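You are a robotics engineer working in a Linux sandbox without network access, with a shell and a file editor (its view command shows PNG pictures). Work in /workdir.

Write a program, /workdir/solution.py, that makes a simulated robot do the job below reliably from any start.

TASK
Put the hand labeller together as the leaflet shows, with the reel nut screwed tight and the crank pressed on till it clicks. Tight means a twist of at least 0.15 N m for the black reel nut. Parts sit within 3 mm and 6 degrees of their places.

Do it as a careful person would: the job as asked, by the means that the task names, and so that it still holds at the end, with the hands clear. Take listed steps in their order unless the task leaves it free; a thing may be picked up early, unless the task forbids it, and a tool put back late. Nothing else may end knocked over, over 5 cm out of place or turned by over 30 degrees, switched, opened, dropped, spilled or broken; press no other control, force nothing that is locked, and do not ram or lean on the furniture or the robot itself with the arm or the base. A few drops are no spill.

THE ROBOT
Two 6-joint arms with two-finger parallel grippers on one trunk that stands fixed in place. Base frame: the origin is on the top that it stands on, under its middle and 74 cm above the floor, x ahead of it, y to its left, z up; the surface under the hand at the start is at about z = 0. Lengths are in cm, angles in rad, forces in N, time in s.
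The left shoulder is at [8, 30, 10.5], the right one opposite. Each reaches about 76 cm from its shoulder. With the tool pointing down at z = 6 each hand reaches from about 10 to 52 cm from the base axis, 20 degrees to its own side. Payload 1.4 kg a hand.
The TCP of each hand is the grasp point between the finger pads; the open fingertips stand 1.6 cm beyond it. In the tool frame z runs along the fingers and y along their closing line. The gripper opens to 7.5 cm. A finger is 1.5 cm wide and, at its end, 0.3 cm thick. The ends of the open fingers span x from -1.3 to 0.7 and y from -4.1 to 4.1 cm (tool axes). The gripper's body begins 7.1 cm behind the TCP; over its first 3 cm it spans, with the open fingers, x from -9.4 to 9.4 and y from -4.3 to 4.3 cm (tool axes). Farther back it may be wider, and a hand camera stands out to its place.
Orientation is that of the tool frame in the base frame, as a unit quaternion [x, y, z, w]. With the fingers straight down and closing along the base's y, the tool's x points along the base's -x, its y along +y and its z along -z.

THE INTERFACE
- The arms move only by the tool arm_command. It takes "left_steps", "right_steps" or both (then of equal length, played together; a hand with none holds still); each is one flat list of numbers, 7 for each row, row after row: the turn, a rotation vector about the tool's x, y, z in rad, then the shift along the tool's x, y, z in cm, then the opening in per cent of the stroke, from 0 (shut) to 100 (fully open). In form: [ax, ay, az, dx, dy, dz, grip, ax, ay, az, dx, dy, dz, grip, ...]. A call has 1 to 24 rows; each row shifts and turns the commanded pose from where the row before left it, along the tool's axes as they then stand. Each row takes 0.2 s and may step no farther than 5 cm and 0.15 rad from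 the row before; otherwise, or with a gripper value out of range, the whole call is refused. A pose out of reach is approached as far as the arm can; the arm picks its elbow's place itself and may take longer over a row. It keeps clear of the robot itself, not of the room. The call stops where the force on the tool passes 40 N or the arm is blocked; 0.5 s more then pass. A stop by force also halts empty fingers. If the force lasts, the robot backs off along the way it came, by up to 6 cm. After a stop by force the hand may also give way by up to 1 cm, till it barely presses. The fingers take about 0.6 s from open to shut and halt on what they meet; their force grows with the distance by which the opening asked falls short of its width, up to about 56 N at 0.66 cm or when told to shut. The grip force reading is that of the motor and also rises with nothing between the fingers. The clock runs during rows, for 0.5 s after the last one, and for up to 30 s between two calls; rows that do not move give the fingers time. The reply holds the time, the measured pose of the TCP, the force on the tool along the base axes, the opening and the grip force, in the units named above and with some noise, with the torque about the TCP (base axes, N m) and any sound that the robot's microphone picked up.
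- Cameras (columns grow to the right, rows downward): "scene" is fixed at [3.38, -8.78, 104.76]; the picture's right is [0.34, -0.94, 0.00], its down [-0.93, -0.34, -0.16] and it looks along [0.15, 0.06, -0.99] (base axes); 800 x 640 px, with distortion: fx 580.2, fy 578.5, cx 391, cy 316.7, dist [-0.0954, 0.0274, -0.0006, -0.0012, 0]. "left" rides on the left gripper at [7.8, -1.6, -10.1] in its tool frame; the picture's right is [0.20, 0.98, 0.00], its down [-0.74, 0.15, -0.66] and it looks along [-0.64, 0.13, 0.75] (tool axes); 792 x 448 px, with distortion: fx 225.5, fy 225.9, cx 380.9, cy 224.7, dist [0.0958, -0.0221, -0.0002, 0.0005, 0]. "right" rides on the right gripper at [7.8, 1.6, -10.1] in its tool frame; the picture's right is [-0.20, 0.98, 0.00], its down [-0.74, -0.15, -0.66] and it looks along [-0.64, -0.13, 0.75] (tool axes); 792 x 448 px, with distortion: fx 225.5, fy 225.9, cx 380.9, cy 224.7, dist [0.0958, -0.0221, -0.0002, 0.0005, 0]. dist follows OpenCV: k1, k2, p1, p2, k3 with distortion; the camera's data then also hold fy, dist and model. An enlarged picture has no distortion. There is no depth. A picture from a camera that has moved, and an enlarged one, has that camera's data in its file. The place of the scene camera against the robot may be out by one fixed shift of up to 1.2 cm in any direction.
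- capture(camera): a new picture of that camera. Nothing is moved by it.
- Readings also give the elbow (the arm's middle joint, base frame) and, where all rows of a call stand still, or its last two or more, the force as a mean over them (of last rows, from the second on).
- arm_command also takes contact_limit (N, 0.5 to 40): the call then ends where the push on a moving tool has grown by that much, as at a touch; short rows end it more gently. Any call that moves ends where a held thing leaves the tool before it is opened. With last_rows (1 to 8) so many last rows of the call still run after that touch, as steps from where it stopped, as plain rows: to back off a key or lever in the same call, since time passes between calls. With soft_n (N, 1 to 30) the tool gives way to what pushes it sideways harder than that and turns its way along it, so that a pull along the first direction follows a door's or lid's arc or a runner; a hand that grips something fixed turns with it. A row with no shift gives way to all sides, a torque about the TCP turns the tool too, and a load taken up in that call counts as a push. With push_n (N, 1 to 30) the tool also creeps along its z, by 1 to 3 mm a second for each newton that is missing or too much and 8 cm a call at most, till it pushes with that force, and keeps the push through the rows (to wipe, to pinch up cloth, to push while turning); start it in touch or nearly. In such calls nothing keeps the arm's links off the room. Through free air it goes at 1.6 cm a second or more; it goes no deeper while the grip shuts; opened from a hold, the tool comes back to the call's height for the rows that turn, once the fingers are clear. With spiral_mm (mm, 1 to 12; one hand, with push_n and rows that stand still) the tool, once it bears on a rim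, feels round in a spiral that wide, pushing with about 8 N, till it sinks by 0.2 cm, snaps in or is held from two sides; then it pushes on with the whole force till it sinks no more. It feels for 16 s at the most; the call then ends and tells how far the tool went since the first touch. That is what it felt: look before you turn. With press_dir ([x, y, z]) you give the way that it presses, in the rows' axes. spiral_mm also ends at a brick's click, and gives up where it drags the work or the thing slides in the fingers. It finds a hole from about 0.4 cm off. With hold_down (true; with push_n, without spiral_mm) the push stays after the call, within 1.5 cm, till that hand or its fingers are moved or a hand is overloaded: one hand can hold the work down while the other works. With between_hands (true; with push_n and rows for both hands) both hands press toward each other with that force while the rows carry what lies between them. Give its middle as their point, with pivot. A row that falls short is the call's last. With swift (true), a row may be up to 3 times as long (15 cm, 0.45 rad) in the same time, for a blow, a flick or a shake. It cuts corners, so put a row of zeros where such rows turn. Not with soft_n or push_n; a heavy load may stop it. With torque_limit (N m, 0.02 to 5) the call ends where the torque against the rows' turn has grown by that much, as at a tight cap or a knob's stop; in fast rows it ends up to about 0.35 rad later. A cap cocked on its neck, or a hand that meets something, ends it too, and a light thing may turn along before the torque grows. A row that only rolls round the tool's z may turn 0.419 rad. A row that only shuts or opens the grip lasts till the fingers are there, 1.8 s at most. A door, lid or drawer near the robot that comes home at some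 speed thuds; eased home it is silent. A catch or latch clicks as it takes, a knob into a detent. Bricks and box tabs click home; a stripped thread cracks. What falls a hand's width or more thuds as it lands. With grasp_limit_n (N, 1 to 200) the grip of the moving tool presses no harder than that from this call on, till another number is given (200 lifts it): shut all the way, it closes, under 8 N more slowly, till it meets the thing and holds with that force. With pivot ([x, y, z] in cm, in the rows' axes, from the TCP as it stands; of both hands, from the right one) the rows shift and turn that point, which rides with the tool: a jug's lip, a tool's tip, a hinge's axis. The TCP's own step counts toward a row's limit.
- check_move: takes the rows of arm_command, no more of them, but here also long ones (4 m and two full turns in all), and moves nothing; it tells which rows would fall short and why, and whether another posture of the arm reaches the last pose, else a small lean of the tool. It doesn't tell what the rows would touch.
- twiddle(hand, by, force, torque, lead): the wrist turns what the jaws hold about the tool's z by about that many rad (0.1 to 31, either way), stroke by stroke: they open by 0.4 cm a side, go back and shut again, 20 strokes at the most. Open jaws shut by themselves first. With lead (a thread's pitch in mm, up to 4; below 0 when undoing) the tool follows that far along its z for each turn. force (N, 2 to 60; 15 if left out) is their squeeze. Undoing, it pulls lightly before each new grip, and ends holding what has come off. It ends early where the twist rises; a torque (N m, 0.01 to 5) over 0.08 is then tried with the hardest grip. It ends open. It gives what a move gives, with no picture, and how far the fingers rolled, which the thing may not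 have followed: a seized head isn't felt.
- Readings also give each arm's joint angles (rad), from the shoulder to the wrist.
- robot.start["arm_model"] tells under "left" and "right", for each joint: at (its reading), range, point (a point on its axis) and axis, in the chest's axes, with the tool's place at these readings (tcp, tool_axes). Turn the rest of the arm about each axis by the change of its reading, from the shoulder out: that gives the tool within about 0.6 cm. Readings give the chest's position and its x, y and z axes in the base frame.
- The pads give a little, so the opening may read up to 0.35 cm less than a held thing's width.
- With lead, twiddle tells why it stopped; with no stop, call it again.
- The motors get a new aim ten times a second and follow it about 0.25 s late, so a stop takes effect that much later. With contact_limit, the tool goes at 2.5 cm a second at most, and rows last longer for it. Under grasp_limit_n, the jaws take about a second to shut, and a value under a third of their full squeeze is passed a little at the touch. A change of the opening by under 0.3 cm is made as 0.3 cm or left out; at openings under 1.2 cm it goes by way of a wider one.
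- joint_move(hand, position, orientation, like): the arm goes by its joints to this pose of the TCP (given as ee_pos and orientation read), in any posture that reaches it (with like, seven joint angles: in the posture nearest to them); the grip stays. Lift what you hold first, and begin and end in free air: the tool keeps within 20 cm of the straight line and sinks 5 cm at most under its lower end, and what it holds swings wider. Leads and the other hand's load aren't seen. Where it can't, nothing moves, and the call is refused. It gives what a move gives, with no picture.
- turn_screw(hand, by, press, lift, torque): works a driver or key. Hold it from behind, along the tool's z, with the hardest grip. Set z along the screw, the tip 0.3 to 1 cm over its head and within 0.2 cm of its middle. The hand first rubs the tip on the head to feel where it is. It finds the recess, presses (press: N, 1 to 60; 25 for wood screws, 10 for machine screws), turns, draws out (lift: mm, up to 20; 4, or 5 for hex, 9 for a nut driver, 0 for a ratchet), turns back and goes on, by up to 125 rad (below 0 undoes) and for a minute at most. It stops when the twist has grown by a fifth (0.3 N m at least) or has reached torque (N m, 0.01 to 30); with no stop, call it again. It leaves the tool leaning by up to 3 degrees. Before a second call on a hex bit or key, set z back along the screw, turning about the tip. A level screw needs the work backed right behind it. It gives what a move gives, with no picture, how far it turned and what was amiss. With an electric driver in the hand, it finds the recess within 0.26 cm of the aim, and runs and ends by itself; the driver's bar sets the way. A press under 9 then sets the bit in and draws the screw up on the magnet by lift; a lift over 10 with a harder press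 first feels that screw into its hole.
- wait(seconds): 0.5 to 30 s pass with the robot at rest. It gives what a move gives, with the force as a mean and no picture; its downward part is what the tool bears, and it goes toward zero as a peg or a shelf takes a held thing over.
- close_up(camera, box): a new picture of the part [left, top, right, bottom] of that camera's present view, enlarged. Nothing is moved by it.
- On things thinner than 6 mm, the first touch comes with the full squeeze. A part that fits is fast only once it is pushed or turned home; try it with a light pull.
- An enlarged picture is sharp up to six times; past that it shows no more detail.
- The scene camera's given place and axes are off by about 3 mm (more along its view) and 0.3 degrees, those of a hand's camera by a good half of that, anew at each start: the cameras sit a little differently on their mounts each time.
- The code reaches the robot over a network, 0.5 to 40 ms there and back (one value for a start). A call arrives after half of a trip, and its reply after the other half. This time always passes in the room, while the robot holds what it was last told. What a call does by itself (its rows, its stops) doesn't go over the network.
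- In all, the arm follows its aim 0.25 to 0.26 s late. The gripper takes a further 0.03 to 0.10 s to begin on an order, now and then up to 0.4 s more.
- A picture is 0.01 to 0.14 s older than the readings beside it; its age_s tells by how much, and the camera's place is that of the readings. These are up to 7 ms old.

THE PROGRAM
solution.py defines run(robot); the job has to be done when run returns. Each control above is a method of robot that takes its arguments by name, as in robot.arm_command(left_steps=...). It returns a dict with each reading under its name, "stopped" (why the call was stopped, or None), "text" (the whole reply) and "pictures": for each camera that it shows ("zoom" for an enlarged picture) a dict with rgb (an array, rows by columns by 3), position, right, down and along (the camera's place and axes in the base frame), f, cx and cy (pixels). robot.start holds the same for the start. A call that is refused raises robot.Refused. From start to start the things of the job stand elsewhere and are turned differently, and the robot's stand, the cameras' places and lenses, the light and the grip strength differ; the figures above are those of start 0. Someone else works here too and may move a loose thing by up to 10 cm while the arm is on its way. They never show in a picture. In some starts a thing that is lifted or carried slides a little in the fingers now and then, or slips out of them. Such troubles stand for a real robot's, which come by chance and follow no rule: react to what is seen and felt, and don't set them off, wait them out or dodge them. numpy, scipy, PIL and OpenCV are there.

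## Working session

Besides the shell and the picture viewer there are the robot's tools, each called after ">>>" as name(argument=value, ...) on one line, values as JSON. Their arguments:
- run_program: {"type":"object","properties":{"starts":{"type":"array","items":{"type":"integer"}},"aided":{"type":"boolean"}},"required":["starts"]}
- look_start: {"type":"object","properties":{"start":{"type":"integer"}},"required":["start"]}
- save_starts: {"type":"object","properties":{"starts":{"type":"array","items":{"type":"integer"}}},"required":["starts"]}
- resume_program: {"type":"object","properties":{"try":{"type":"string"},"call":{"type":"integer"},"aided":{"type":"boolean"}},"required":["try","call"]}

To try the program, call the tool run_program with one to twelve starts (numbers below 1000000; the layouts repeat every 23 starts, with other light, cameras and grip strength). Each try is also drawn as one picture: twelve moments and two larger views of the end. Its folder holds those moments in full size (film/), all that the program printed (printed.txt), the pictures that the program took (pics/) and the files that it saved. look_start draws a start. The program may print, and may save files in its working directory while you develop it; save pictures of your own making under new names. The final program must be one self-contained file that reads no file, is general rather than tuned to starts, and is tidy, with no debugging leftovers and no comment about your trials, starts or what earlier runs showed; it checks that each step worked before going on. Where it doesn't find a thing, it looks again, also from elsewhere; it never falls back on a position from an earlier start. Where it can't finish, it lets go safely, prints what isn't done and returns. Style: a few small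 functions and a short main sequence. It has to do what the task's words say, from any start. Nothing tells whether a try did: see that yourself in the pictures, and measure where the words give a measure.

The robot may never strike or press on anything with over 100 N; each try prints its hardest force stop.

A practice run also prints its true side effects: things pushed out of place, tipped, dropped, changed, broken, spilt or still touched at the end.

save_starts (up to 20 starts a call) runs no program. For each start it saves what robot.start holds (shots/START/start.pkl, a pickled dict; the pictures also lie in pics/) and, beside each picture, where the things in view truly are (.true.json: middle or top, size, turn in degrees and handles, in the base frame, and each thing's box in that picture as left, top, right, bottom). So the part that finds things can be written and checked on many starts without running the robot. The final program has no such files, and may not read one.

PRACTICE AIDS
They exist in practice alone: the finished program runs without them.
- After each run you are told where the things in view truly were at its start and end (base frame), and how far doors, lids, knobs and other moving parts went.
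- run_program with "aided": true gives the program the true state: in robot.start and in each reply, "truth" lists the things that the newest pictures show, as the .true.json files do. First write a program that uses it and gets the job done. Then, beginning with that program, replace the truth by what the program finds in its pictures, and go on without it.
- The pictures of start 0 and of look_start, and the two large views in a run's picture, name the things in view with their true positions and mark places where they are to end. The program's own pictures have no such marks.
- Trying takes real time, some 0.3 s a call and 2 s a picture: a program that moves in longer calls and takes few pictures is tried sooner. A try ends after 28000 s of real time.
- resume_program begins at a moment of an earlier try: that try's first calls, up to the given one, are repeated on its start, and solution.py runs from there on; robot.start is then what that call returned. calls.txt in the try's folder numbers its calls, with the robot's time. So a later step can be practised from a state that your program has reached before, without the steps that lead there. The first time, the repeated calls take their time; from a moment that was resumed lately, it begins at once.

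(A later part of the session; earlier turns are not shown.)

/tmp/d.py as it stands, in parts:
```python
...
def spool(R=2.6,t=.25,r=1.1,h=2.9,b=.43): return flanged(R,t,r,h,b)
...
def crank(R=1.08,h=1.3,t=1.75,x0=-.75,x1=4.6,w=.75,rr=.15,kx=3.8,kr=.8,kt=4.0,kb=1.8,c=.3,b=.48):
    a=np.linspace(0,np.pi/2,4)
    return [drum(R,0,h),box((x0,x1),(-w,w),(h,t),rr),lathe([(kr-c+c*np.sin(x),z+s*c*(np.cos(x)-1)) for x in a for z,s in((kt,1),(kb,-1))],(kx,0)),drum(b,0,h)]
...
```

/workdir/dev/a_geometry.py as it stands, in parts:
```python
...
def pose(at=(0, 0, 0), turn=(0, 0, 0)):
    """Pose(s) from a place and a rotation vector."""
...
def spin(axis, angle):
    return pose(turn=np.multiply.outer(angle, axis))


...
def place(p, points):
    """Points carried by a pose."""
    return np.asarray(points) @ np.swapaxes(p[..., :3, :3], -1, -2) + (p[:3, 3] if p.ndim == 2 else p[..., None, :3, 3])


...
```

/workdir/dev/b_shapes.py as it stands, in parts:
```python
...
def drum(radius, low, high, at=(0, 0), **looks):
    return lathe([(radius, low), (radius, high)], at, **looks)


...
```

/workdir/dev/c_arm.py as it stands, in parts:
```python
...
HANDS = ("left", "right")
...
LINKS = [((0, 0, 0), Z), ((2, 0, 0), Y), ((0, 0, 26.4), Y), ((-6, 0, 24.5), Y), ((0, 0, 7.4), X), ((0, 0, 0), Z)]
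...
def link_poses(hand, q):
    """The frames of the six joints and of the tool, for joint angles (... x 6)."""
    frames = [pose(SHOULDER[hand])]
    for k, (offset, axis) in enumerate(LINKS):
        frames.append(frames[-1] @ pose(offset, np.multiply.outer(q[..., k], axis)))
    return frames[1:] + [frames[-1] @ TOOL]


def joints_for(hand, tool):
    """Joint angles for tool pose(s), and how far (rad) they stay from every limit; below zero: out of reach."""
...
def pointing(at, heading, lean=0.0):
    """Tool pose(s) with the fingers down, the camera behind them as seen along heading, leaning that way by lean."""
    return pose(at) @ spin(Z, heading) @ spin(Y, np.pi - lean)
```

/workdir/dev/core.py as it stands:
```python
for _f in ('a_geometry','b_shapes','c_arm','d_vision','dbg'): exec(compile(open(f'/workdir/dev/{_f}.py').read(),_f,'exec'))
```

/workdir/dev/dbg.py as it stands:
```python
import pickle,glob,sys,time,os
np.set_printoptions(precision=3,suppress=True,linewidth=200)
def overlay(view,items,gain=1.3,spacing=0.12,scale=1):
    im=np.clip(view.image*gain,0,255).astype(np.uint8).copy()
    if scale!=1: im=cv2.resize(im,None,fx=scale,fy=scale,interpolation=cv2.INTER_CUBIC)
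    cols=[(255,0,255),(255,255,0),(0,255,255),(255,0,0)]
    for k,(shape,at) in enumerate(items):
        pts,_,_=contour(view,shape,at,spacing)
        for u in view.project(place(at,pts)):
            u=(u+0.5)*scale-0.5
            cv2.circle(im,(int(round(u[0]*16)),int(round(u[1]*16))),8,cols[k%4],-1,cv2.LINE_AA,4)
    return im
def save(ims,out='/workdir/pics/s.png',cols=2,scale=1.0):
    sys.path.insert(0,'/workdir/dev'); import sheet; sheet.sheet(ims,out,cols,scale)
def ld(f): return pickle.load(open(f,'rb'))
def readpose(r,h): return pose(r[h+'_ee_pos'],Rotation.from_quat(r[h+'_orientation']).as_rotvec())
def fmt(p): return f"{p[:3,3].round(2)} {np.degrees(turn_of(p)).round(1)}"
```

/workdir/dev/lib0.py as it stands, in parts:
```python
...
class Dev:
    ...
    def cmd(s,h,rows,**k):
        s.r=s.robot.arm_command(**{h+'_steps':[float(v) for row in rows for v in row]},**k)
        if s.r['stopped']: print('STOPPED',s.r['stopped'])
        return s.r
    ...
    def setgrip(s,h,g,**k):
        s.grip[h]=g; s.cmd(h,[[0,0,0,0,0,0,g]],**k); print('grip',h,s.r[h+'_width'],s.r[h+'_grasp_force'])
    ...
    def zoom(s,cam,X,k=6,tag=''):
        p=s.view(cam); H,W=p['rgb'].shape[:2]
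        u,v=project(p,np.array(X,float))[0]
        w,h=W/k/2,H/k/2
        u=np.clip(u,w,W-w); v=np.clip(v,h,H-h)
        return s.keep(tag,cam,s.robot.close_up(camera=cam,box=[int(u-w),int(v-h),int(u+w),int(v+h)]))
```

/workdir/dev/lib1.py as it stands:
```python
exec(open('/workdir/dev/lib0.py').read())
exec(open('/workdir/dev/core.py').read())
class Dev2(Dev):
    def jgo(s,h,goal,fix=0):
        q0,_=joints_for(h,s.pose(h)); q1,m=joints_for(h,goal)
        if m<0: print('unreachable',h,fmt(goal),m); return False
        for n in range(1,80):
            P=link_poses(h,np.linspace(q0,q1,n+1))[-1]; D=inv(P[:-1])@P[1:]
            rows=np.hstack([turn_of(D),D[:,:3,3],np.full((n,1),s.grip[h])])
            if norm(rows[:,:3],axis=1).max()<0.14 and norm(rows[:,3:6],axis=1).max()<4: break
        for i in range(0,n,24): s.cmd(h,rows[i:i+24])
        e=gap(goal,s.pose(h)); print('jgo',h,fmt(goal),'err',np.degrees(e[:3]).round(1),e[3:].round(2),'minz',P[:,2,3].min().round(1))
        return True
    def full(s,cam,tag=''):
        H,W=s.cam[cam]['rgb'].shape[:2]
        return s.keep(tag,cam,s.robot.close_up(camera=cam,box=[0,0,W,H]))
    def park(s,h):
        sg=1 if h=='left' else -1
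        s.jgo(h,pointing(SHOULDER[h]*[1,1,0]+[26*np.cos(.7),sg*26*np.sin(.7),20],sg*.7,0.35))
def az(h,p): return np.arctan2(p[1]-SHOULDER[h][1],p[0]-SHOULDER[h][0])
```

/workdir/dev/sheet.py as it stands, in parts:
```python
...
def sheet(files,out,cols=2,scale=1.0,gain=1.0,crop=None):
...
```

View /workdir/pics/s.png

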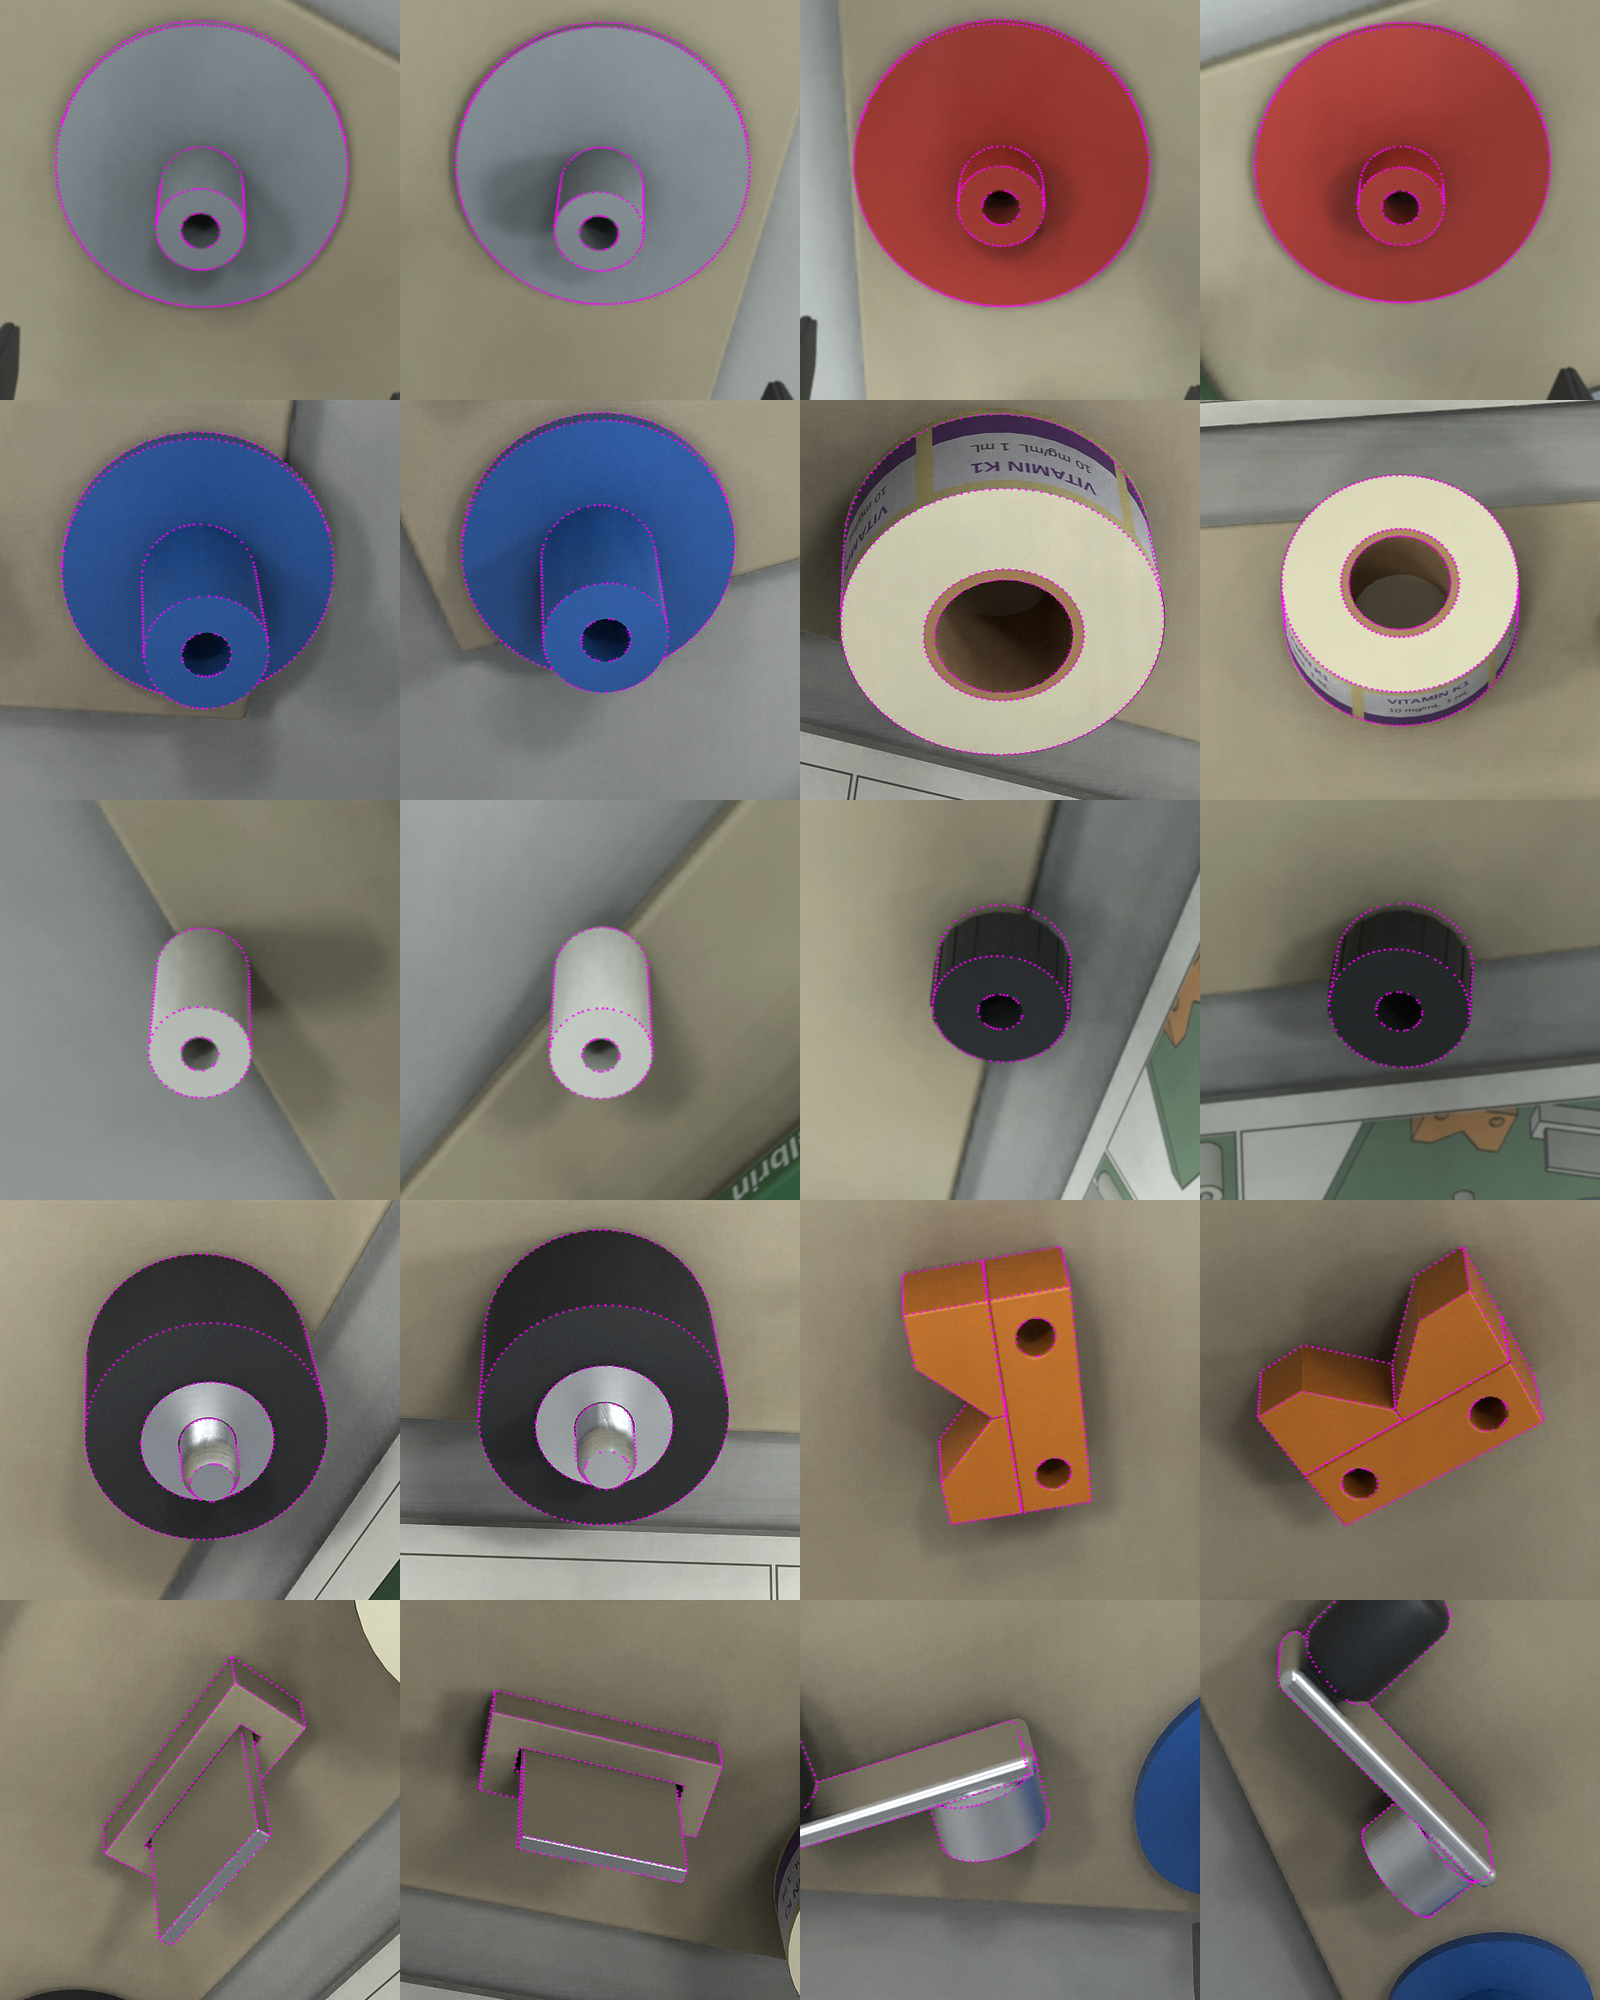

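```bash
cd /workdir
cat > /tmp/e.py <<'EOF'
exec(open('/workdir/dev/ba.py').read())
from scipy.optimize import least_squares
G=ld('dev/basegroups.pkl')
MASS=[(1,(0,0,13),1.5),(2,(-5,0,13),1.0),(3,(-2,0,4),.45),(4,(0,0,2),.4),(5,(1,0,7),.7)]
def torques(h,q):
    F=link_poses(h,q); t=np.zeros(6)
    for k,c,m in MASS:
        w=place(F[k],np.array(c,float))
        for j in range(k+1): t[j]+=np.cross(w-F[j][:3,3],[0,0,-m*9.81])@(F[j][:3,:3]@LINKS[j][1])/100
    return t
for run in ('runs/005_start2','runs/005_start9','runs/005_start7'):
  for h in HANDS:
    gs=[g for g in G if g['run']==run and g['cam']==h and g['score']>0.54]
    Tt=[g['true']@inv(g['at'])@g['read'] for g in gs]; Q=[joints_for(h,g['read'])[0] for g in gs]; TQ=[torques(h,q) for q in Q]
    E=np.array([gap(g['read'],t) for g,t in zip(gs,Tt)]); print(run,h,len(gs),'mean',np.degrees(E[:,:3].mean(0)).round(1),E[:,3:].mean(0).round(2),'sd',np.degrees(E[:,:3].std(0)).round(2),E[:,3:].std(0).round(2))
    for name,sig in (('dq+M+B',[.05]*6+[.003]*3+[.2]*3+[.005]*3+[.05]*3+[1e-6]*6),('+base',[.05]*6+[.003]*3+[.2]*3+[.05]*3+[1]*3+[1e-6]*6),('+flex',[.05]*6+[.003]*3+[.2]*3+[.005]*3+[.05]*3+[.01]*6),('all',[.05]*6+[.03]*3+[1]*3+[.05]*3+[1]*3+[.01]*6)):
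        sig=np.array(sig)
        def res(x):
            return np.array([gap(pose(x[15:18]+[30,0,0],x[12:15])@pose([-30,0,0])@link_poses(h,q+x[:6]+x[18:24]*tq)[-1]@pose(x[9:12],x[6:9]),t) for q,t,tq in zip(Q,Tt,TQ)])
        x=least_squares(lambda x:np.r_[(res(x*sig)/([.002]*3+[.04]*3)).ravel(),x],np.zeros(24)).x*sig; r=res(x)
        print('  ',name,'rms',np.degrees(r[:,:3].std(0)).round(2),r[:,3:].std(0).round(3),'dq',np.degrees(x[:6]).round(1),'M',np.degrees(x[6:9]).round(1),x[9:12].round(2),*(('B',np.degrees(x[12:15]).round(1),x[15:18].round(1)) if name in('+base','all') else ()),*(('flex',np.degrees(x[19:23]).round(2)) if name in('+flex','all') else ()))
EOF
python3 /tmp/e.py
```

```text
runs/005_start2 left 14 mean [-0.4 -1.1  0.2] [-0.32 -0.28 -0.29] sd [0.22 0.32 0.14] [0.15 0.13 0.13]
   dq+M+B rms [0.2  0.22 0.16] [0.052 0.052 0.088] dq [-0.3  0.4  1.1 -2.   0.3  0. ] M [-0.1 -0.1 -0. ] [ 0.07  0.06 -0.51]
   +base rms [0.2  0.2  0.16] [0.044 0.053 0.079] dq [-0.1  0.4 -0.3 -1.1  0.4  0. ] M [-0.1 -0.  -0. ] [ 0.08  0.09 -0.39] B [ 0.6 -0.6  0.4] [-0.4  0.3 -0.6]
   +flex rms [0.14 0.17 0.14] [0.057 0.046 0.068] dq [-0.3 -0.   0.1 -1.5  0.3  0. ] M [-0.1 -0.  -0. ] [ 0.08  0.08 -0.25] flex [0.06 0.08 0.49 1.44]
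   all rms [0.12 0.16 0.15] [0.053 0.048 0.069] dq [-0.2  0.4 -0.  -1.7  0.3  0. ] M [-0.1 -0.  -0. ] [ 0.09  0.08 -0.19] B [ 0.2 -0.9  0.5] [-0.3  0.2  0.1] flex [0.04 0.07 0.56 1.17]
runs/005_start2 right 14 mean [ 1.5 -1.6 -1.5] [-0.28  0.55 -0.67] sd [0.34 0.29 0.13] [0.18 0.14 0.13]
   dq+M+B rms [0.11 0.15 0.13] [0.054 0.053 0.044] dq [ 0.4  0.6  0.3 -1.9 -0.4  1.5] M [0.1 0.1 0. ] [-0.13 -0.1   0.1 ]
   +base rms [0.09 0.1  0.13] [0.049 0.052 0.02 ] dq [ 0.3  0.3 -0.4 -1.6 -0.5  1.5] M [0.1 0.1 0. ] [-0.13 -0.1   0.12] B [-0.2 -0.9 -0.3] [-0.4 -0.4 -0.6]
   +flex rms [0.08 0.09 0.13] [0.058 0.052 0.028] dq [ 0.4 -0.2  0.4 -2.  -0.5  1.5] M [0.1 0.1 0. ] [-0.12 -0.1   0.24] flex [0.06 0.02 0.46 0.86]
   all rms [0.07 0.05 0.13] [0.048 0.043 0.019] dq [ 0.3  0.1 -1.3 -1.9 -0.5  1.1] M [0.1 0.1 0.4] [-0.12 -0.07  0.29] B [-0.1 -1.  -0.3] [-0.4 -0.4 -0.2] flex [0.03 0.23 0.27 0.56]
runs/005_start9 left 14 mean [0.3 0.6 2.1] [-0.24  0.1  -0.38] sd [0.56 0.45 0.23] [0.21 0.2  0.14]
   dq+M+B rms [0.17 0.18 0.16] [0.065 0.068 0.058] dq [ 0.8  0.8  0.3  0.5  0.8 -1.9] M [-0.  -0.1  0. ] [-0.   -0.13 -0.2 ]
   +base rms [0.17 0.18 0.16] [0.051 0.062 0.062] dq [ 0.6  0.7 -0.6  1.4  0.9 -1.9] M [-0.  -0.1  0. ] [-0.01 -0.13 -0.27] B [ 0.1 -1.  -0.3] [ 0.2  0.  -0.6]
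   +flex rms [0.12 0.13 0.15] [0.051 0.059 0.052] dq [ 0.8  0.6  0.6  0.7  0.8 -2. ] M [ 0.  -0.1  0. ] [ 0.01 -0.13 -0.03] flex [ 0.03 -0.1   0.89  0.82]
   all rms [0.12 0.13 0.15] [0.046 0.056 0.054] dq [ 0.6  0.6  0.4  0.9  0.9 -1.5] M [ 0.  -0.1 -0.5] [ 0.01 -0.17 -0.06] B [ 0.1 -1.2 -0.4] [ 0.3 -0.  -0.1] flex [ 0.04 -0.1   0.87  0.99]
runs/005_start9 right 10 mean [1.  1.7 0.2] [-0.34  0.05 -0.85] sd [0.36 0.32 0.5 ] [0.14 0.08 0.13]
   dq+M+B rms [0.14 0.17 0.12] [0.07  0.053 0.04 ] dq [-1.1  0.9  0.9 -1.1 -3.2 -0.4] M [ 0.1 -0.   0. ] [-0.08 -0.07 -0.23]
   +base rms [0.11 0.11 0.12] [0.069 0.047 0.029] dq [-0.9  0.   0.6 -1.1 -3.2 -0.4] M [ 0.1 -0.   0. ] [-0.12 -0.09 -0.3 ] B [-0.8 -0.6  0.1] [-0.1 -0.5 -0.8]
   +flex rms [0.08 0.12 0.12] [0.07  0.052 0.03 ] dq [-1.1  0.3  0.9 -1.  -3.2 -0.4] M [ 0.1 -0.1  0. ] [-0.08 -0.08 -0.06] flex [ 0.04 -0.    0.27  1.52]
   all rms [0.07 0.09 0.12] [0.069 0.043 0.027] dq [-0.9 -0.2 -0.3 -0.8 -3.3 -0.3] M [ 0.2 -0.  -0.1] [-0.14 -0.1  -0.25] B [-0.6 -0.7  0.2] [-0.1 -0.4 -0.7] flex [ 0.02  0.16 -0.02  1.04]
runs/005_start7 left 13 mean [-1.5 -1.1  3.6] [-0.27 -0.22 -0.46] sd [0.56 0.6  0.28] [0.18 0.14 0.19]
   dq+M+B rms [0.08 0.16 0.14] [0.049 0.043 0.061] dq [ 0.1  0.6  0.6 -1.9  0.8 -3.7] M [ 0.1 -0.1 -0. ] [-0.15  0.27 -0.16]
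   +base rms [0.05 0.16 0.14] [0.053 0.035 0.029] dq [ 0.1  0.6 -0.5 -1.1  0.9 -3.8] M [ 0.  -0.1 -0. ] [-0.16  0.28 -0.05] B [ 0.3 -1.4  0.1] [-0.4  0.5 -0.4]
   +flex rms [0.1  0.1  0.16] [0.047 0.049 0.039] dq [-0.   0.2 -0.1 -1.5  0.7 -3.8] M [ 0.1 -0.2 -0. ] [-0.14  0.29  0.  ] flex [0.07 0.07 0.37 1.11]
   all rms [0.07 0.1  0.15] [0.042 0.041 0.021] dq [ 0.   0.5 -0.6 -1.6  0.8 -2.8] M [ 0.  -0.2 -1. ] [-0.13  0.21  0.11] B [ 0.2 -1.3  0.1] [-0.4  0.5 -0. ] flex [0.03 0.11 0.38 0.55]
runs/005_start7 right 13 mean [-3.   0.3 -2.4] [ 0.37 -1.12 -0.84] sd [0.49 0.67 0.14] [0.19 0.27 0.2 ]
   dq+M+B rms [0.14 0.11 0.12] [0.066 0.092 0.053] dq [-1.2  1.1  0.2  1.5  0.7  2.3] M [0.1 0.2 0. ] [ 0.23  0.14 -0.12]
   +base rms [0.12 0.11 0.12] [0.06  0.048 0.038] dq [-0.8  0.4 -0.5  2.9  0.5  2.5] M [ 0.1  0.1 -0. ] [ 0.19  0.17 -0.34] B [-0.3 -0.7  1. ] [ 0.7  0.3 -0.9]
   +flex rms [0.12 0.1  0.12] [0.057 0.072 0.043] dq [-1.2  1.2 -0.8  1.6  0.7  2.2] M [ 0.   0.1 -0. ] [0.24 0.14 0.06] flex [-0.02  0.12  0.91  0.61]
   all rms [0.09 0.08 0.12] [0.049 0.037 0.03 ] dq [-0.9  0.1 -0.7  2.6  0.5  1.8] M [0.1 0.1 0.6] [ 0.2   0.22 -0.21] B [-0.1 -0.9  0.9] [ 0.7  0.4 -0.7] flex [0.04 0.1  0.61 0.7 ]
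```

```bash
cd /workdir
cp /tmp/e.py dev/fit_arm_error.py; cp /tmp/d.py dev/fit_parts.py
sed -i "s/e=gap(goal,s.pose(h)); print('jgo'/e=gap(goal,s.pose(h)); 0 and print('jgo'/; s/; print('grip',h.*$//" dev/lib1.py dev/lib0.py
cat > solution.py <<'EOF'
exec(open('/workdir/dev/lib1.py').read())
def run(robot):
    d=Dev2(robot); pickle.dump(robot.start,open('start.pkl','wb'))
    for h in HANDS:
        s=1 if h=='left' else -1
        d.jgo(h,pointing([24,s*27,13],0,0))
        for g in (100,65,30,0):
            d.setgrip(h,g); d.cmd(h,[[0,0,0,0,0,0,g]]); d.zoom(h,place(d.pose(h),[0,0,-1.5]),2.6,f'finger{g}')
        d.setgrip(h,100)
    if abs(robot.start['right_ee_pos'][0]-39.71)>0.005: return
    d.jgo('left',link_poses('left',np.array([0.2,-0.7,1.7,0.2,0,0]))[-1]); d.full('scene','park')
    for roll in (0,90,-90):
        P=pointing([30,2,22],0.93,np.pi/2)@spin(Z,roll*DEG); print(joints_for('right',P))
        d.jgo('right',P); d.zoom('scene',place(P,[0,0,-11]),2.3,f'side{roll}'); d.zoom('scene',place(P,[0,0,-3]),5,f'side{roll}')
    d.jgo('right',link_poses('right',np.array([-0.2,-0.7,1.7,0.2,0,0]))[-1]); d.full('scene','park')
EOF
```

```text
(no output)
```

>>> run_program(starts=[2,1,3,5], aided=true)

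```text
start 2: the program ran to its end; ended at 37 s after 41 calls; force stops 0; side effects: none; picture: runs/006_start2/film.png
truly, at the start (base frame, cm): labeller base middle [33.0, -2.0, 4.3], turned -90.0 degrees; grey reel hub middle [38.6, 25.9, 2.1], turned -172.0 degrees; ampoule label roll middle [47.0, -0.8, 1.9], turned -79.0 degrees; red reel cover middle [24.4, 20.2, 1.5], turned -164.0 degrees; white guide roller middle [20.1, 2.5, 2.2], turned -68.0 degrees; white guide roller middle [11.7, -15.9, 1.4], turned -165.0 degrees; steel peel plate middle [46.0, -8.0, 2.5], turned -90.0 degrees; blue take-up spool middle [48.6, -31.6, 2.3], turned 80.0 degrees; black drive drum middle [48.1, -16.5, 2.8], turned -91.0 degrees; orange ampoule nest middle [25.7, -23.6, 1.6], turned 125.0 degrees; black reel nut middle [49.8, 12.5, 1.5], turned 106.0 degrees; crank middle [40.5, -31.2, 1.8], turned -155.0 degrees; labeller work board middle [35.0, -2.0, 1.0], turned -90.0 degrees; labeller leaflet middle [62.5, -2.0, 13.3], turned -90.0 degrees
truly, at the end (base frame, cm): labeller base middle [33.0, -2.0, 4.3], turned -90.0 degrees; grey reel hub middle [38.6, 25.9, 2.1], turned -172.0 degrees; ampoule label roll middle [47.0, -0.8, 1.9], turned -79.0 degrees; red reel cover middle [24.4, 20.2, 1.5], turned -164.0 degrees; white guide roller middle [20.1, 2.5, 2.2], turned -68.0 degrees; white guide roller middle [11.7, -15.9, 1.4], turned -165.0 degrees; steel peel plate middle [46.0, -8.0, 2.5], turned -90.0 degrees; blue take-up spool middle [48.6, -31.6, 2.3], turned 80.0 degrees; black drive drum middle [48.1, -16.5, 2.8], turned -91.0 degrees; orange ampoule nest middle [25.7, -23.6, 1.6], turned 125.0 degrees; black reel nut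 middle [49.8, 12.5, 1.5], turned 106.0 degrees; crank middle [40.5, -31.2, 1.8], turned -155.0 degrees
(array([ 0.925, -0.378,  2.539, -0.59 , -0.005,  0.   ]), np.float64(0.5114085210800554))
(array([ 0.739, -0.251,  2.654, -0.832, -0.191,  1.571]), np.float64(0.39631870964448535))
(array([ 1.112, -0.253,  2.655, -0.832,  0.182, -1.571]), np.float64(0.39501918280831116))

start 1: the program ran to its end; ended at 19 s after 28 calls; force stops 0; side effects: none; picture: runs/006_start1/film.png
truly, at the start (base frame, cm): labeller base middle [32.8, -8.6, 4.3], turned -90.0 degrees; grey reel hub middle [41.8, 23.7, 2.1], turned -118.0 degrees; ampoule label roll middle [34.2, 9.9, 1.9], turned -90.0 degrees; red reel cover middle [24.0, 22.3, 1.5], turned 38.0 degrees; white guide roller middle [21.0, -11.4, 2.2], turned 112.0 degrees; white guide roller middle [15.3, 6.3, 1.4], turned 102.0 degrees; steel peel plate middle [45.8, -14.5, 2.5], turned -90.0 degrees; blue take-up spool middle [30.6, -39.5, 2.3], turned 58.0 degrees; black drive drum middle [44.4, -22.0, 2.8], turned 82.0 degrees; orange ampoule nest middle [18.2, -22.1, 1.3], turned 170.0 degrees; black reel nut middle [47.6, 0.8, 1.5], turned 7.0 degrees; crank middle [32.1, -32.6, 1.8], turned 26.0 degrees; labeller work board middle [34.8, -8.6, 1.0], turned -90.0 degrees; labeller leaflet middle [62.5, -7.0, 13.3], turned -90.0 degrees; red tape gun middle [24.9, 68.5, 2.9], turned 0.0 degrees
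truly, at the end (base frame, cm): labeller base middle [32.8, -8.6, 4.3], turned -90.0 degrees; grey reel hub middle [41.8, 23.7, 2.1], turned -118.0 degrees; ampoule label roll middle [34.2, 9.9, 1.9], turned -90.0 degrees; red reel cover middle [24.0, 22.3, 1.5], turned 38.0 degrees; white guide roller middle [21.0, -11.4, 2.2], turned 112.0 degrees; white guide roller middle [15.3, 6.3, 1.4], turned 102.0 degrees; steel peel plate middle [45.8, -14.5, 2.5], turned -90.0 degrees; blue take-up spool middle [30.6, -39.5, 2.3], turned 58.0 degrees; black drive drum middle [44.4, -22.0, 2.8], turned 82.0 degrees; orange ampoule nest middle [18.2, -22.1, 1.3], turned 170.0 degrees; black reel nut middle [47.6, 0.8, 1.5], turned 7.0 degrees; crank middle [32.1, -32.6, 1.8], turned 26.0 degrees; labeller work board middle [34.8, -8.6, 1.0], turned -90.0 degrees; red tape gun middle [24.9, 68.5, 2.9], turned 0.0 degrees; labeller leaflet middle [62.5, -7.0, 13.3], turned -90.0 degrees

start 3: the program ran to its end; ended at 19 s after 28 calls; force stops 0; side effects: none; picture: runs/006_start3/film.png
truly, at the start (base frame, cm): labeller base middle [33.0, -2.0, 4.3], turned -90.0 degrees; grey reel hub middle [30.9, 28.1, 2.1], turned 110.0 degrees; ampoule label roll middle [45.8, 8.5, 1.9], turned -10.0 degrees; red reel cover middle [12.1, 15.1, 0.7], turned -124.0 degrees; white guide roller middle [22.0, 6.0, 2.2], turned -73.0 degrees; white guide roller middle [15.3, -12.3, 1.4], turned -51.0 degrees; steel peel plate middle [46.0, -8.0, 2.5], turned -90.0 degrees; blue take-up spool middle [32.4, -20.6, 2.3], turned -66.0 degrees; black drive drum middle [48.4, -23.6, 2.8], turned -68.0 degrees; orange ampoule nest middle [9.2, -14.0, 0.8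], turned -17.0 degrees; black reel nut middle [32.5, 17.9, 1.5], turned -116.0 degrees; crank middle [31.4, -32.5, 1.8], turned -102.0 degrees; labeller work board middle [35.0, -2.0, 1.0], turned -90.0 degrees; labeller leaflet middle [61.9, 3.1, 13.3], turned -88.0 degrees
truly, at the end (base frame, cm): labeller base middle [33.0, -2.0, 4.3], turned -90.0 degrees; grey reel hub middle [30.9, 28.1, 2.1], turned 110.0 degrees; ampoule label roll middle [45.8, 8.5, 1.9], turned -10.0 degrees; red reel cover middle [12.1, 15.1, 0.7], turned -124.0 degrees; white guide roller middle [22.0, 6.0, 2.2], turned -73.0 degrees; white guide roller middle [15.3, -12.3, 1.4], turned -51.0 degrees; steel peel plate middle [46.0, -8.0, 2.5], turned -90.0 degrees; blue take-up spool middle [32.4, -20.6, 2.3], turned -66.0 degrees; black drive drum middle [48.4, -23.6, 2.8], turned -68.0 degrees; orange ampoule nest middle [9.2, -14.0, 0.8], turned -17.0 degrees; black reel nut middle [32.5, 17.9, 1.5], turned -116.0 degrees; crank middle [31.4, -32.5, 1.8], turned -102.0 degrees; labeller work board middle [35.0, -2.0, 1.0], turned -90.0 degrees; labeller leaflet middle [61.9, 3.1, 13.3], turned -88.0 degrees

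start 5: the program ran to its end; ended at 18 s after 28 calls; force stops 0; side effects: none; picture: runs/006_start5/film.png
truly, at the start (base frame, cm): labeller base middle [33.0, 8.0, 4.3], turned -90.0 degrees; grey reel hub middle [44.9, 38.4, 2.1], turned -105.0 degrees; ampoule label roll middle [34.5, 26.5, 1.9], turned -90.0 degrees; red reel cover middle [21.8, 30.5, 1.5], turned 27.0 degrees; white guide roller middle [28.4, 41.9, 1.4], turned 164.0 degrees; white guide roller middle [8.2, -10.8, 1.4], turned -139.0 degrees; steel peel plate middle [46.0, 2.0, 2.5], turned -90.0 degrees; blue take-up spool middle [36.7, -24.1, 2.3], turned 116.0 degrees; black drive drum middle [46.0, -9.0, 2.8], turned 158.0 degrees; orange ampoule nest middle [27.3, -20.7, 1.6], turned 108.0 degrees; black reel nut middle [46.8, 16.0, 1.5], turned -28.0 degrees; crank middle [51.0, -19.7, 1.5], turned 46.0 degrees; labeller work board middle [35.0, 8.0, 1.0], turned -90.0 degrees; labeller leaflet middle [61.6, 8.5, 13.3], turned -89.0 degrees
truly, at the end (base frame, cm): labeller base middle [33.0, 8.0, 4.3], turned -90.0 degrees; grey reel hub middle [44.9, 38.4, 2.1], turned -105.0 degrees; ampoule label roll middle [34.5, 26.5, 1.9], turned -90.0 degrees; red reel cover middle [21.8, 30.5, 1.5], turned 27.0 degrees; white guide roller middle [28.4, 41.9, 1.4], turned 164.0 degrees; white guide roller middle [8.2, -10.8, 1.4], turned -139.0 degrees; steel peel plate middle [46.0, 2.0, 2.5], turned -90.0 degrees; blue take-up spool middle [36.7, -24.1, 2.3], turned 116.0 degrees; black drive drum middle [46.0, -9.0, 2.8], turned 158.0 degrees; orange ampoule nest middle [27.3, -20.7, 1.6], turned 108.0 degrees; black reel nut middle [46.8, 16.0,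 1.5], turned -28.0 degrees; crank middle [51.0, -19.7, 1.5], turned 46.0 degrees; labeller work board middle [35.0, 8.0, 1.0], turned -90.0 degrees; labeller leaflet middle [61.6, 8.5, 13.3], turned -89.0 degrees
```

```bash
cd /workdir; ls; ls dev runs; wc -l dev/*.py
```

```text
dev
pics
runs
shots
solution.py
start0
tab.py
dev:
a_geometry.py
b_shapes.py
ba.py
basegroups.pkl
c_arm.py
core.py
d_vision.py
dbg.py
fit_arm_error.py
fit_parts.py
lib0.py
lib1.py
sheet.py

runs:
002_start0
003_start0
004_start0
005_start2
005_start7
005_start9
006_start1
006_start2
006_start3
006_start5
   60 dev/a_geometry.py
   67 dev/b_shapes.py
   43 dev/ba.py
   42 dev/c_arm.py
    1 dev/core.py
  134 dev/d_vision.py
   17 dev/dbg.py
   21 dev/fit_arm_error.py
   43 dev/fit_parts.py
   66 dev/lib0.py
   20 dev/lib1.py
   21 dev/sheet.py
  535 total
```

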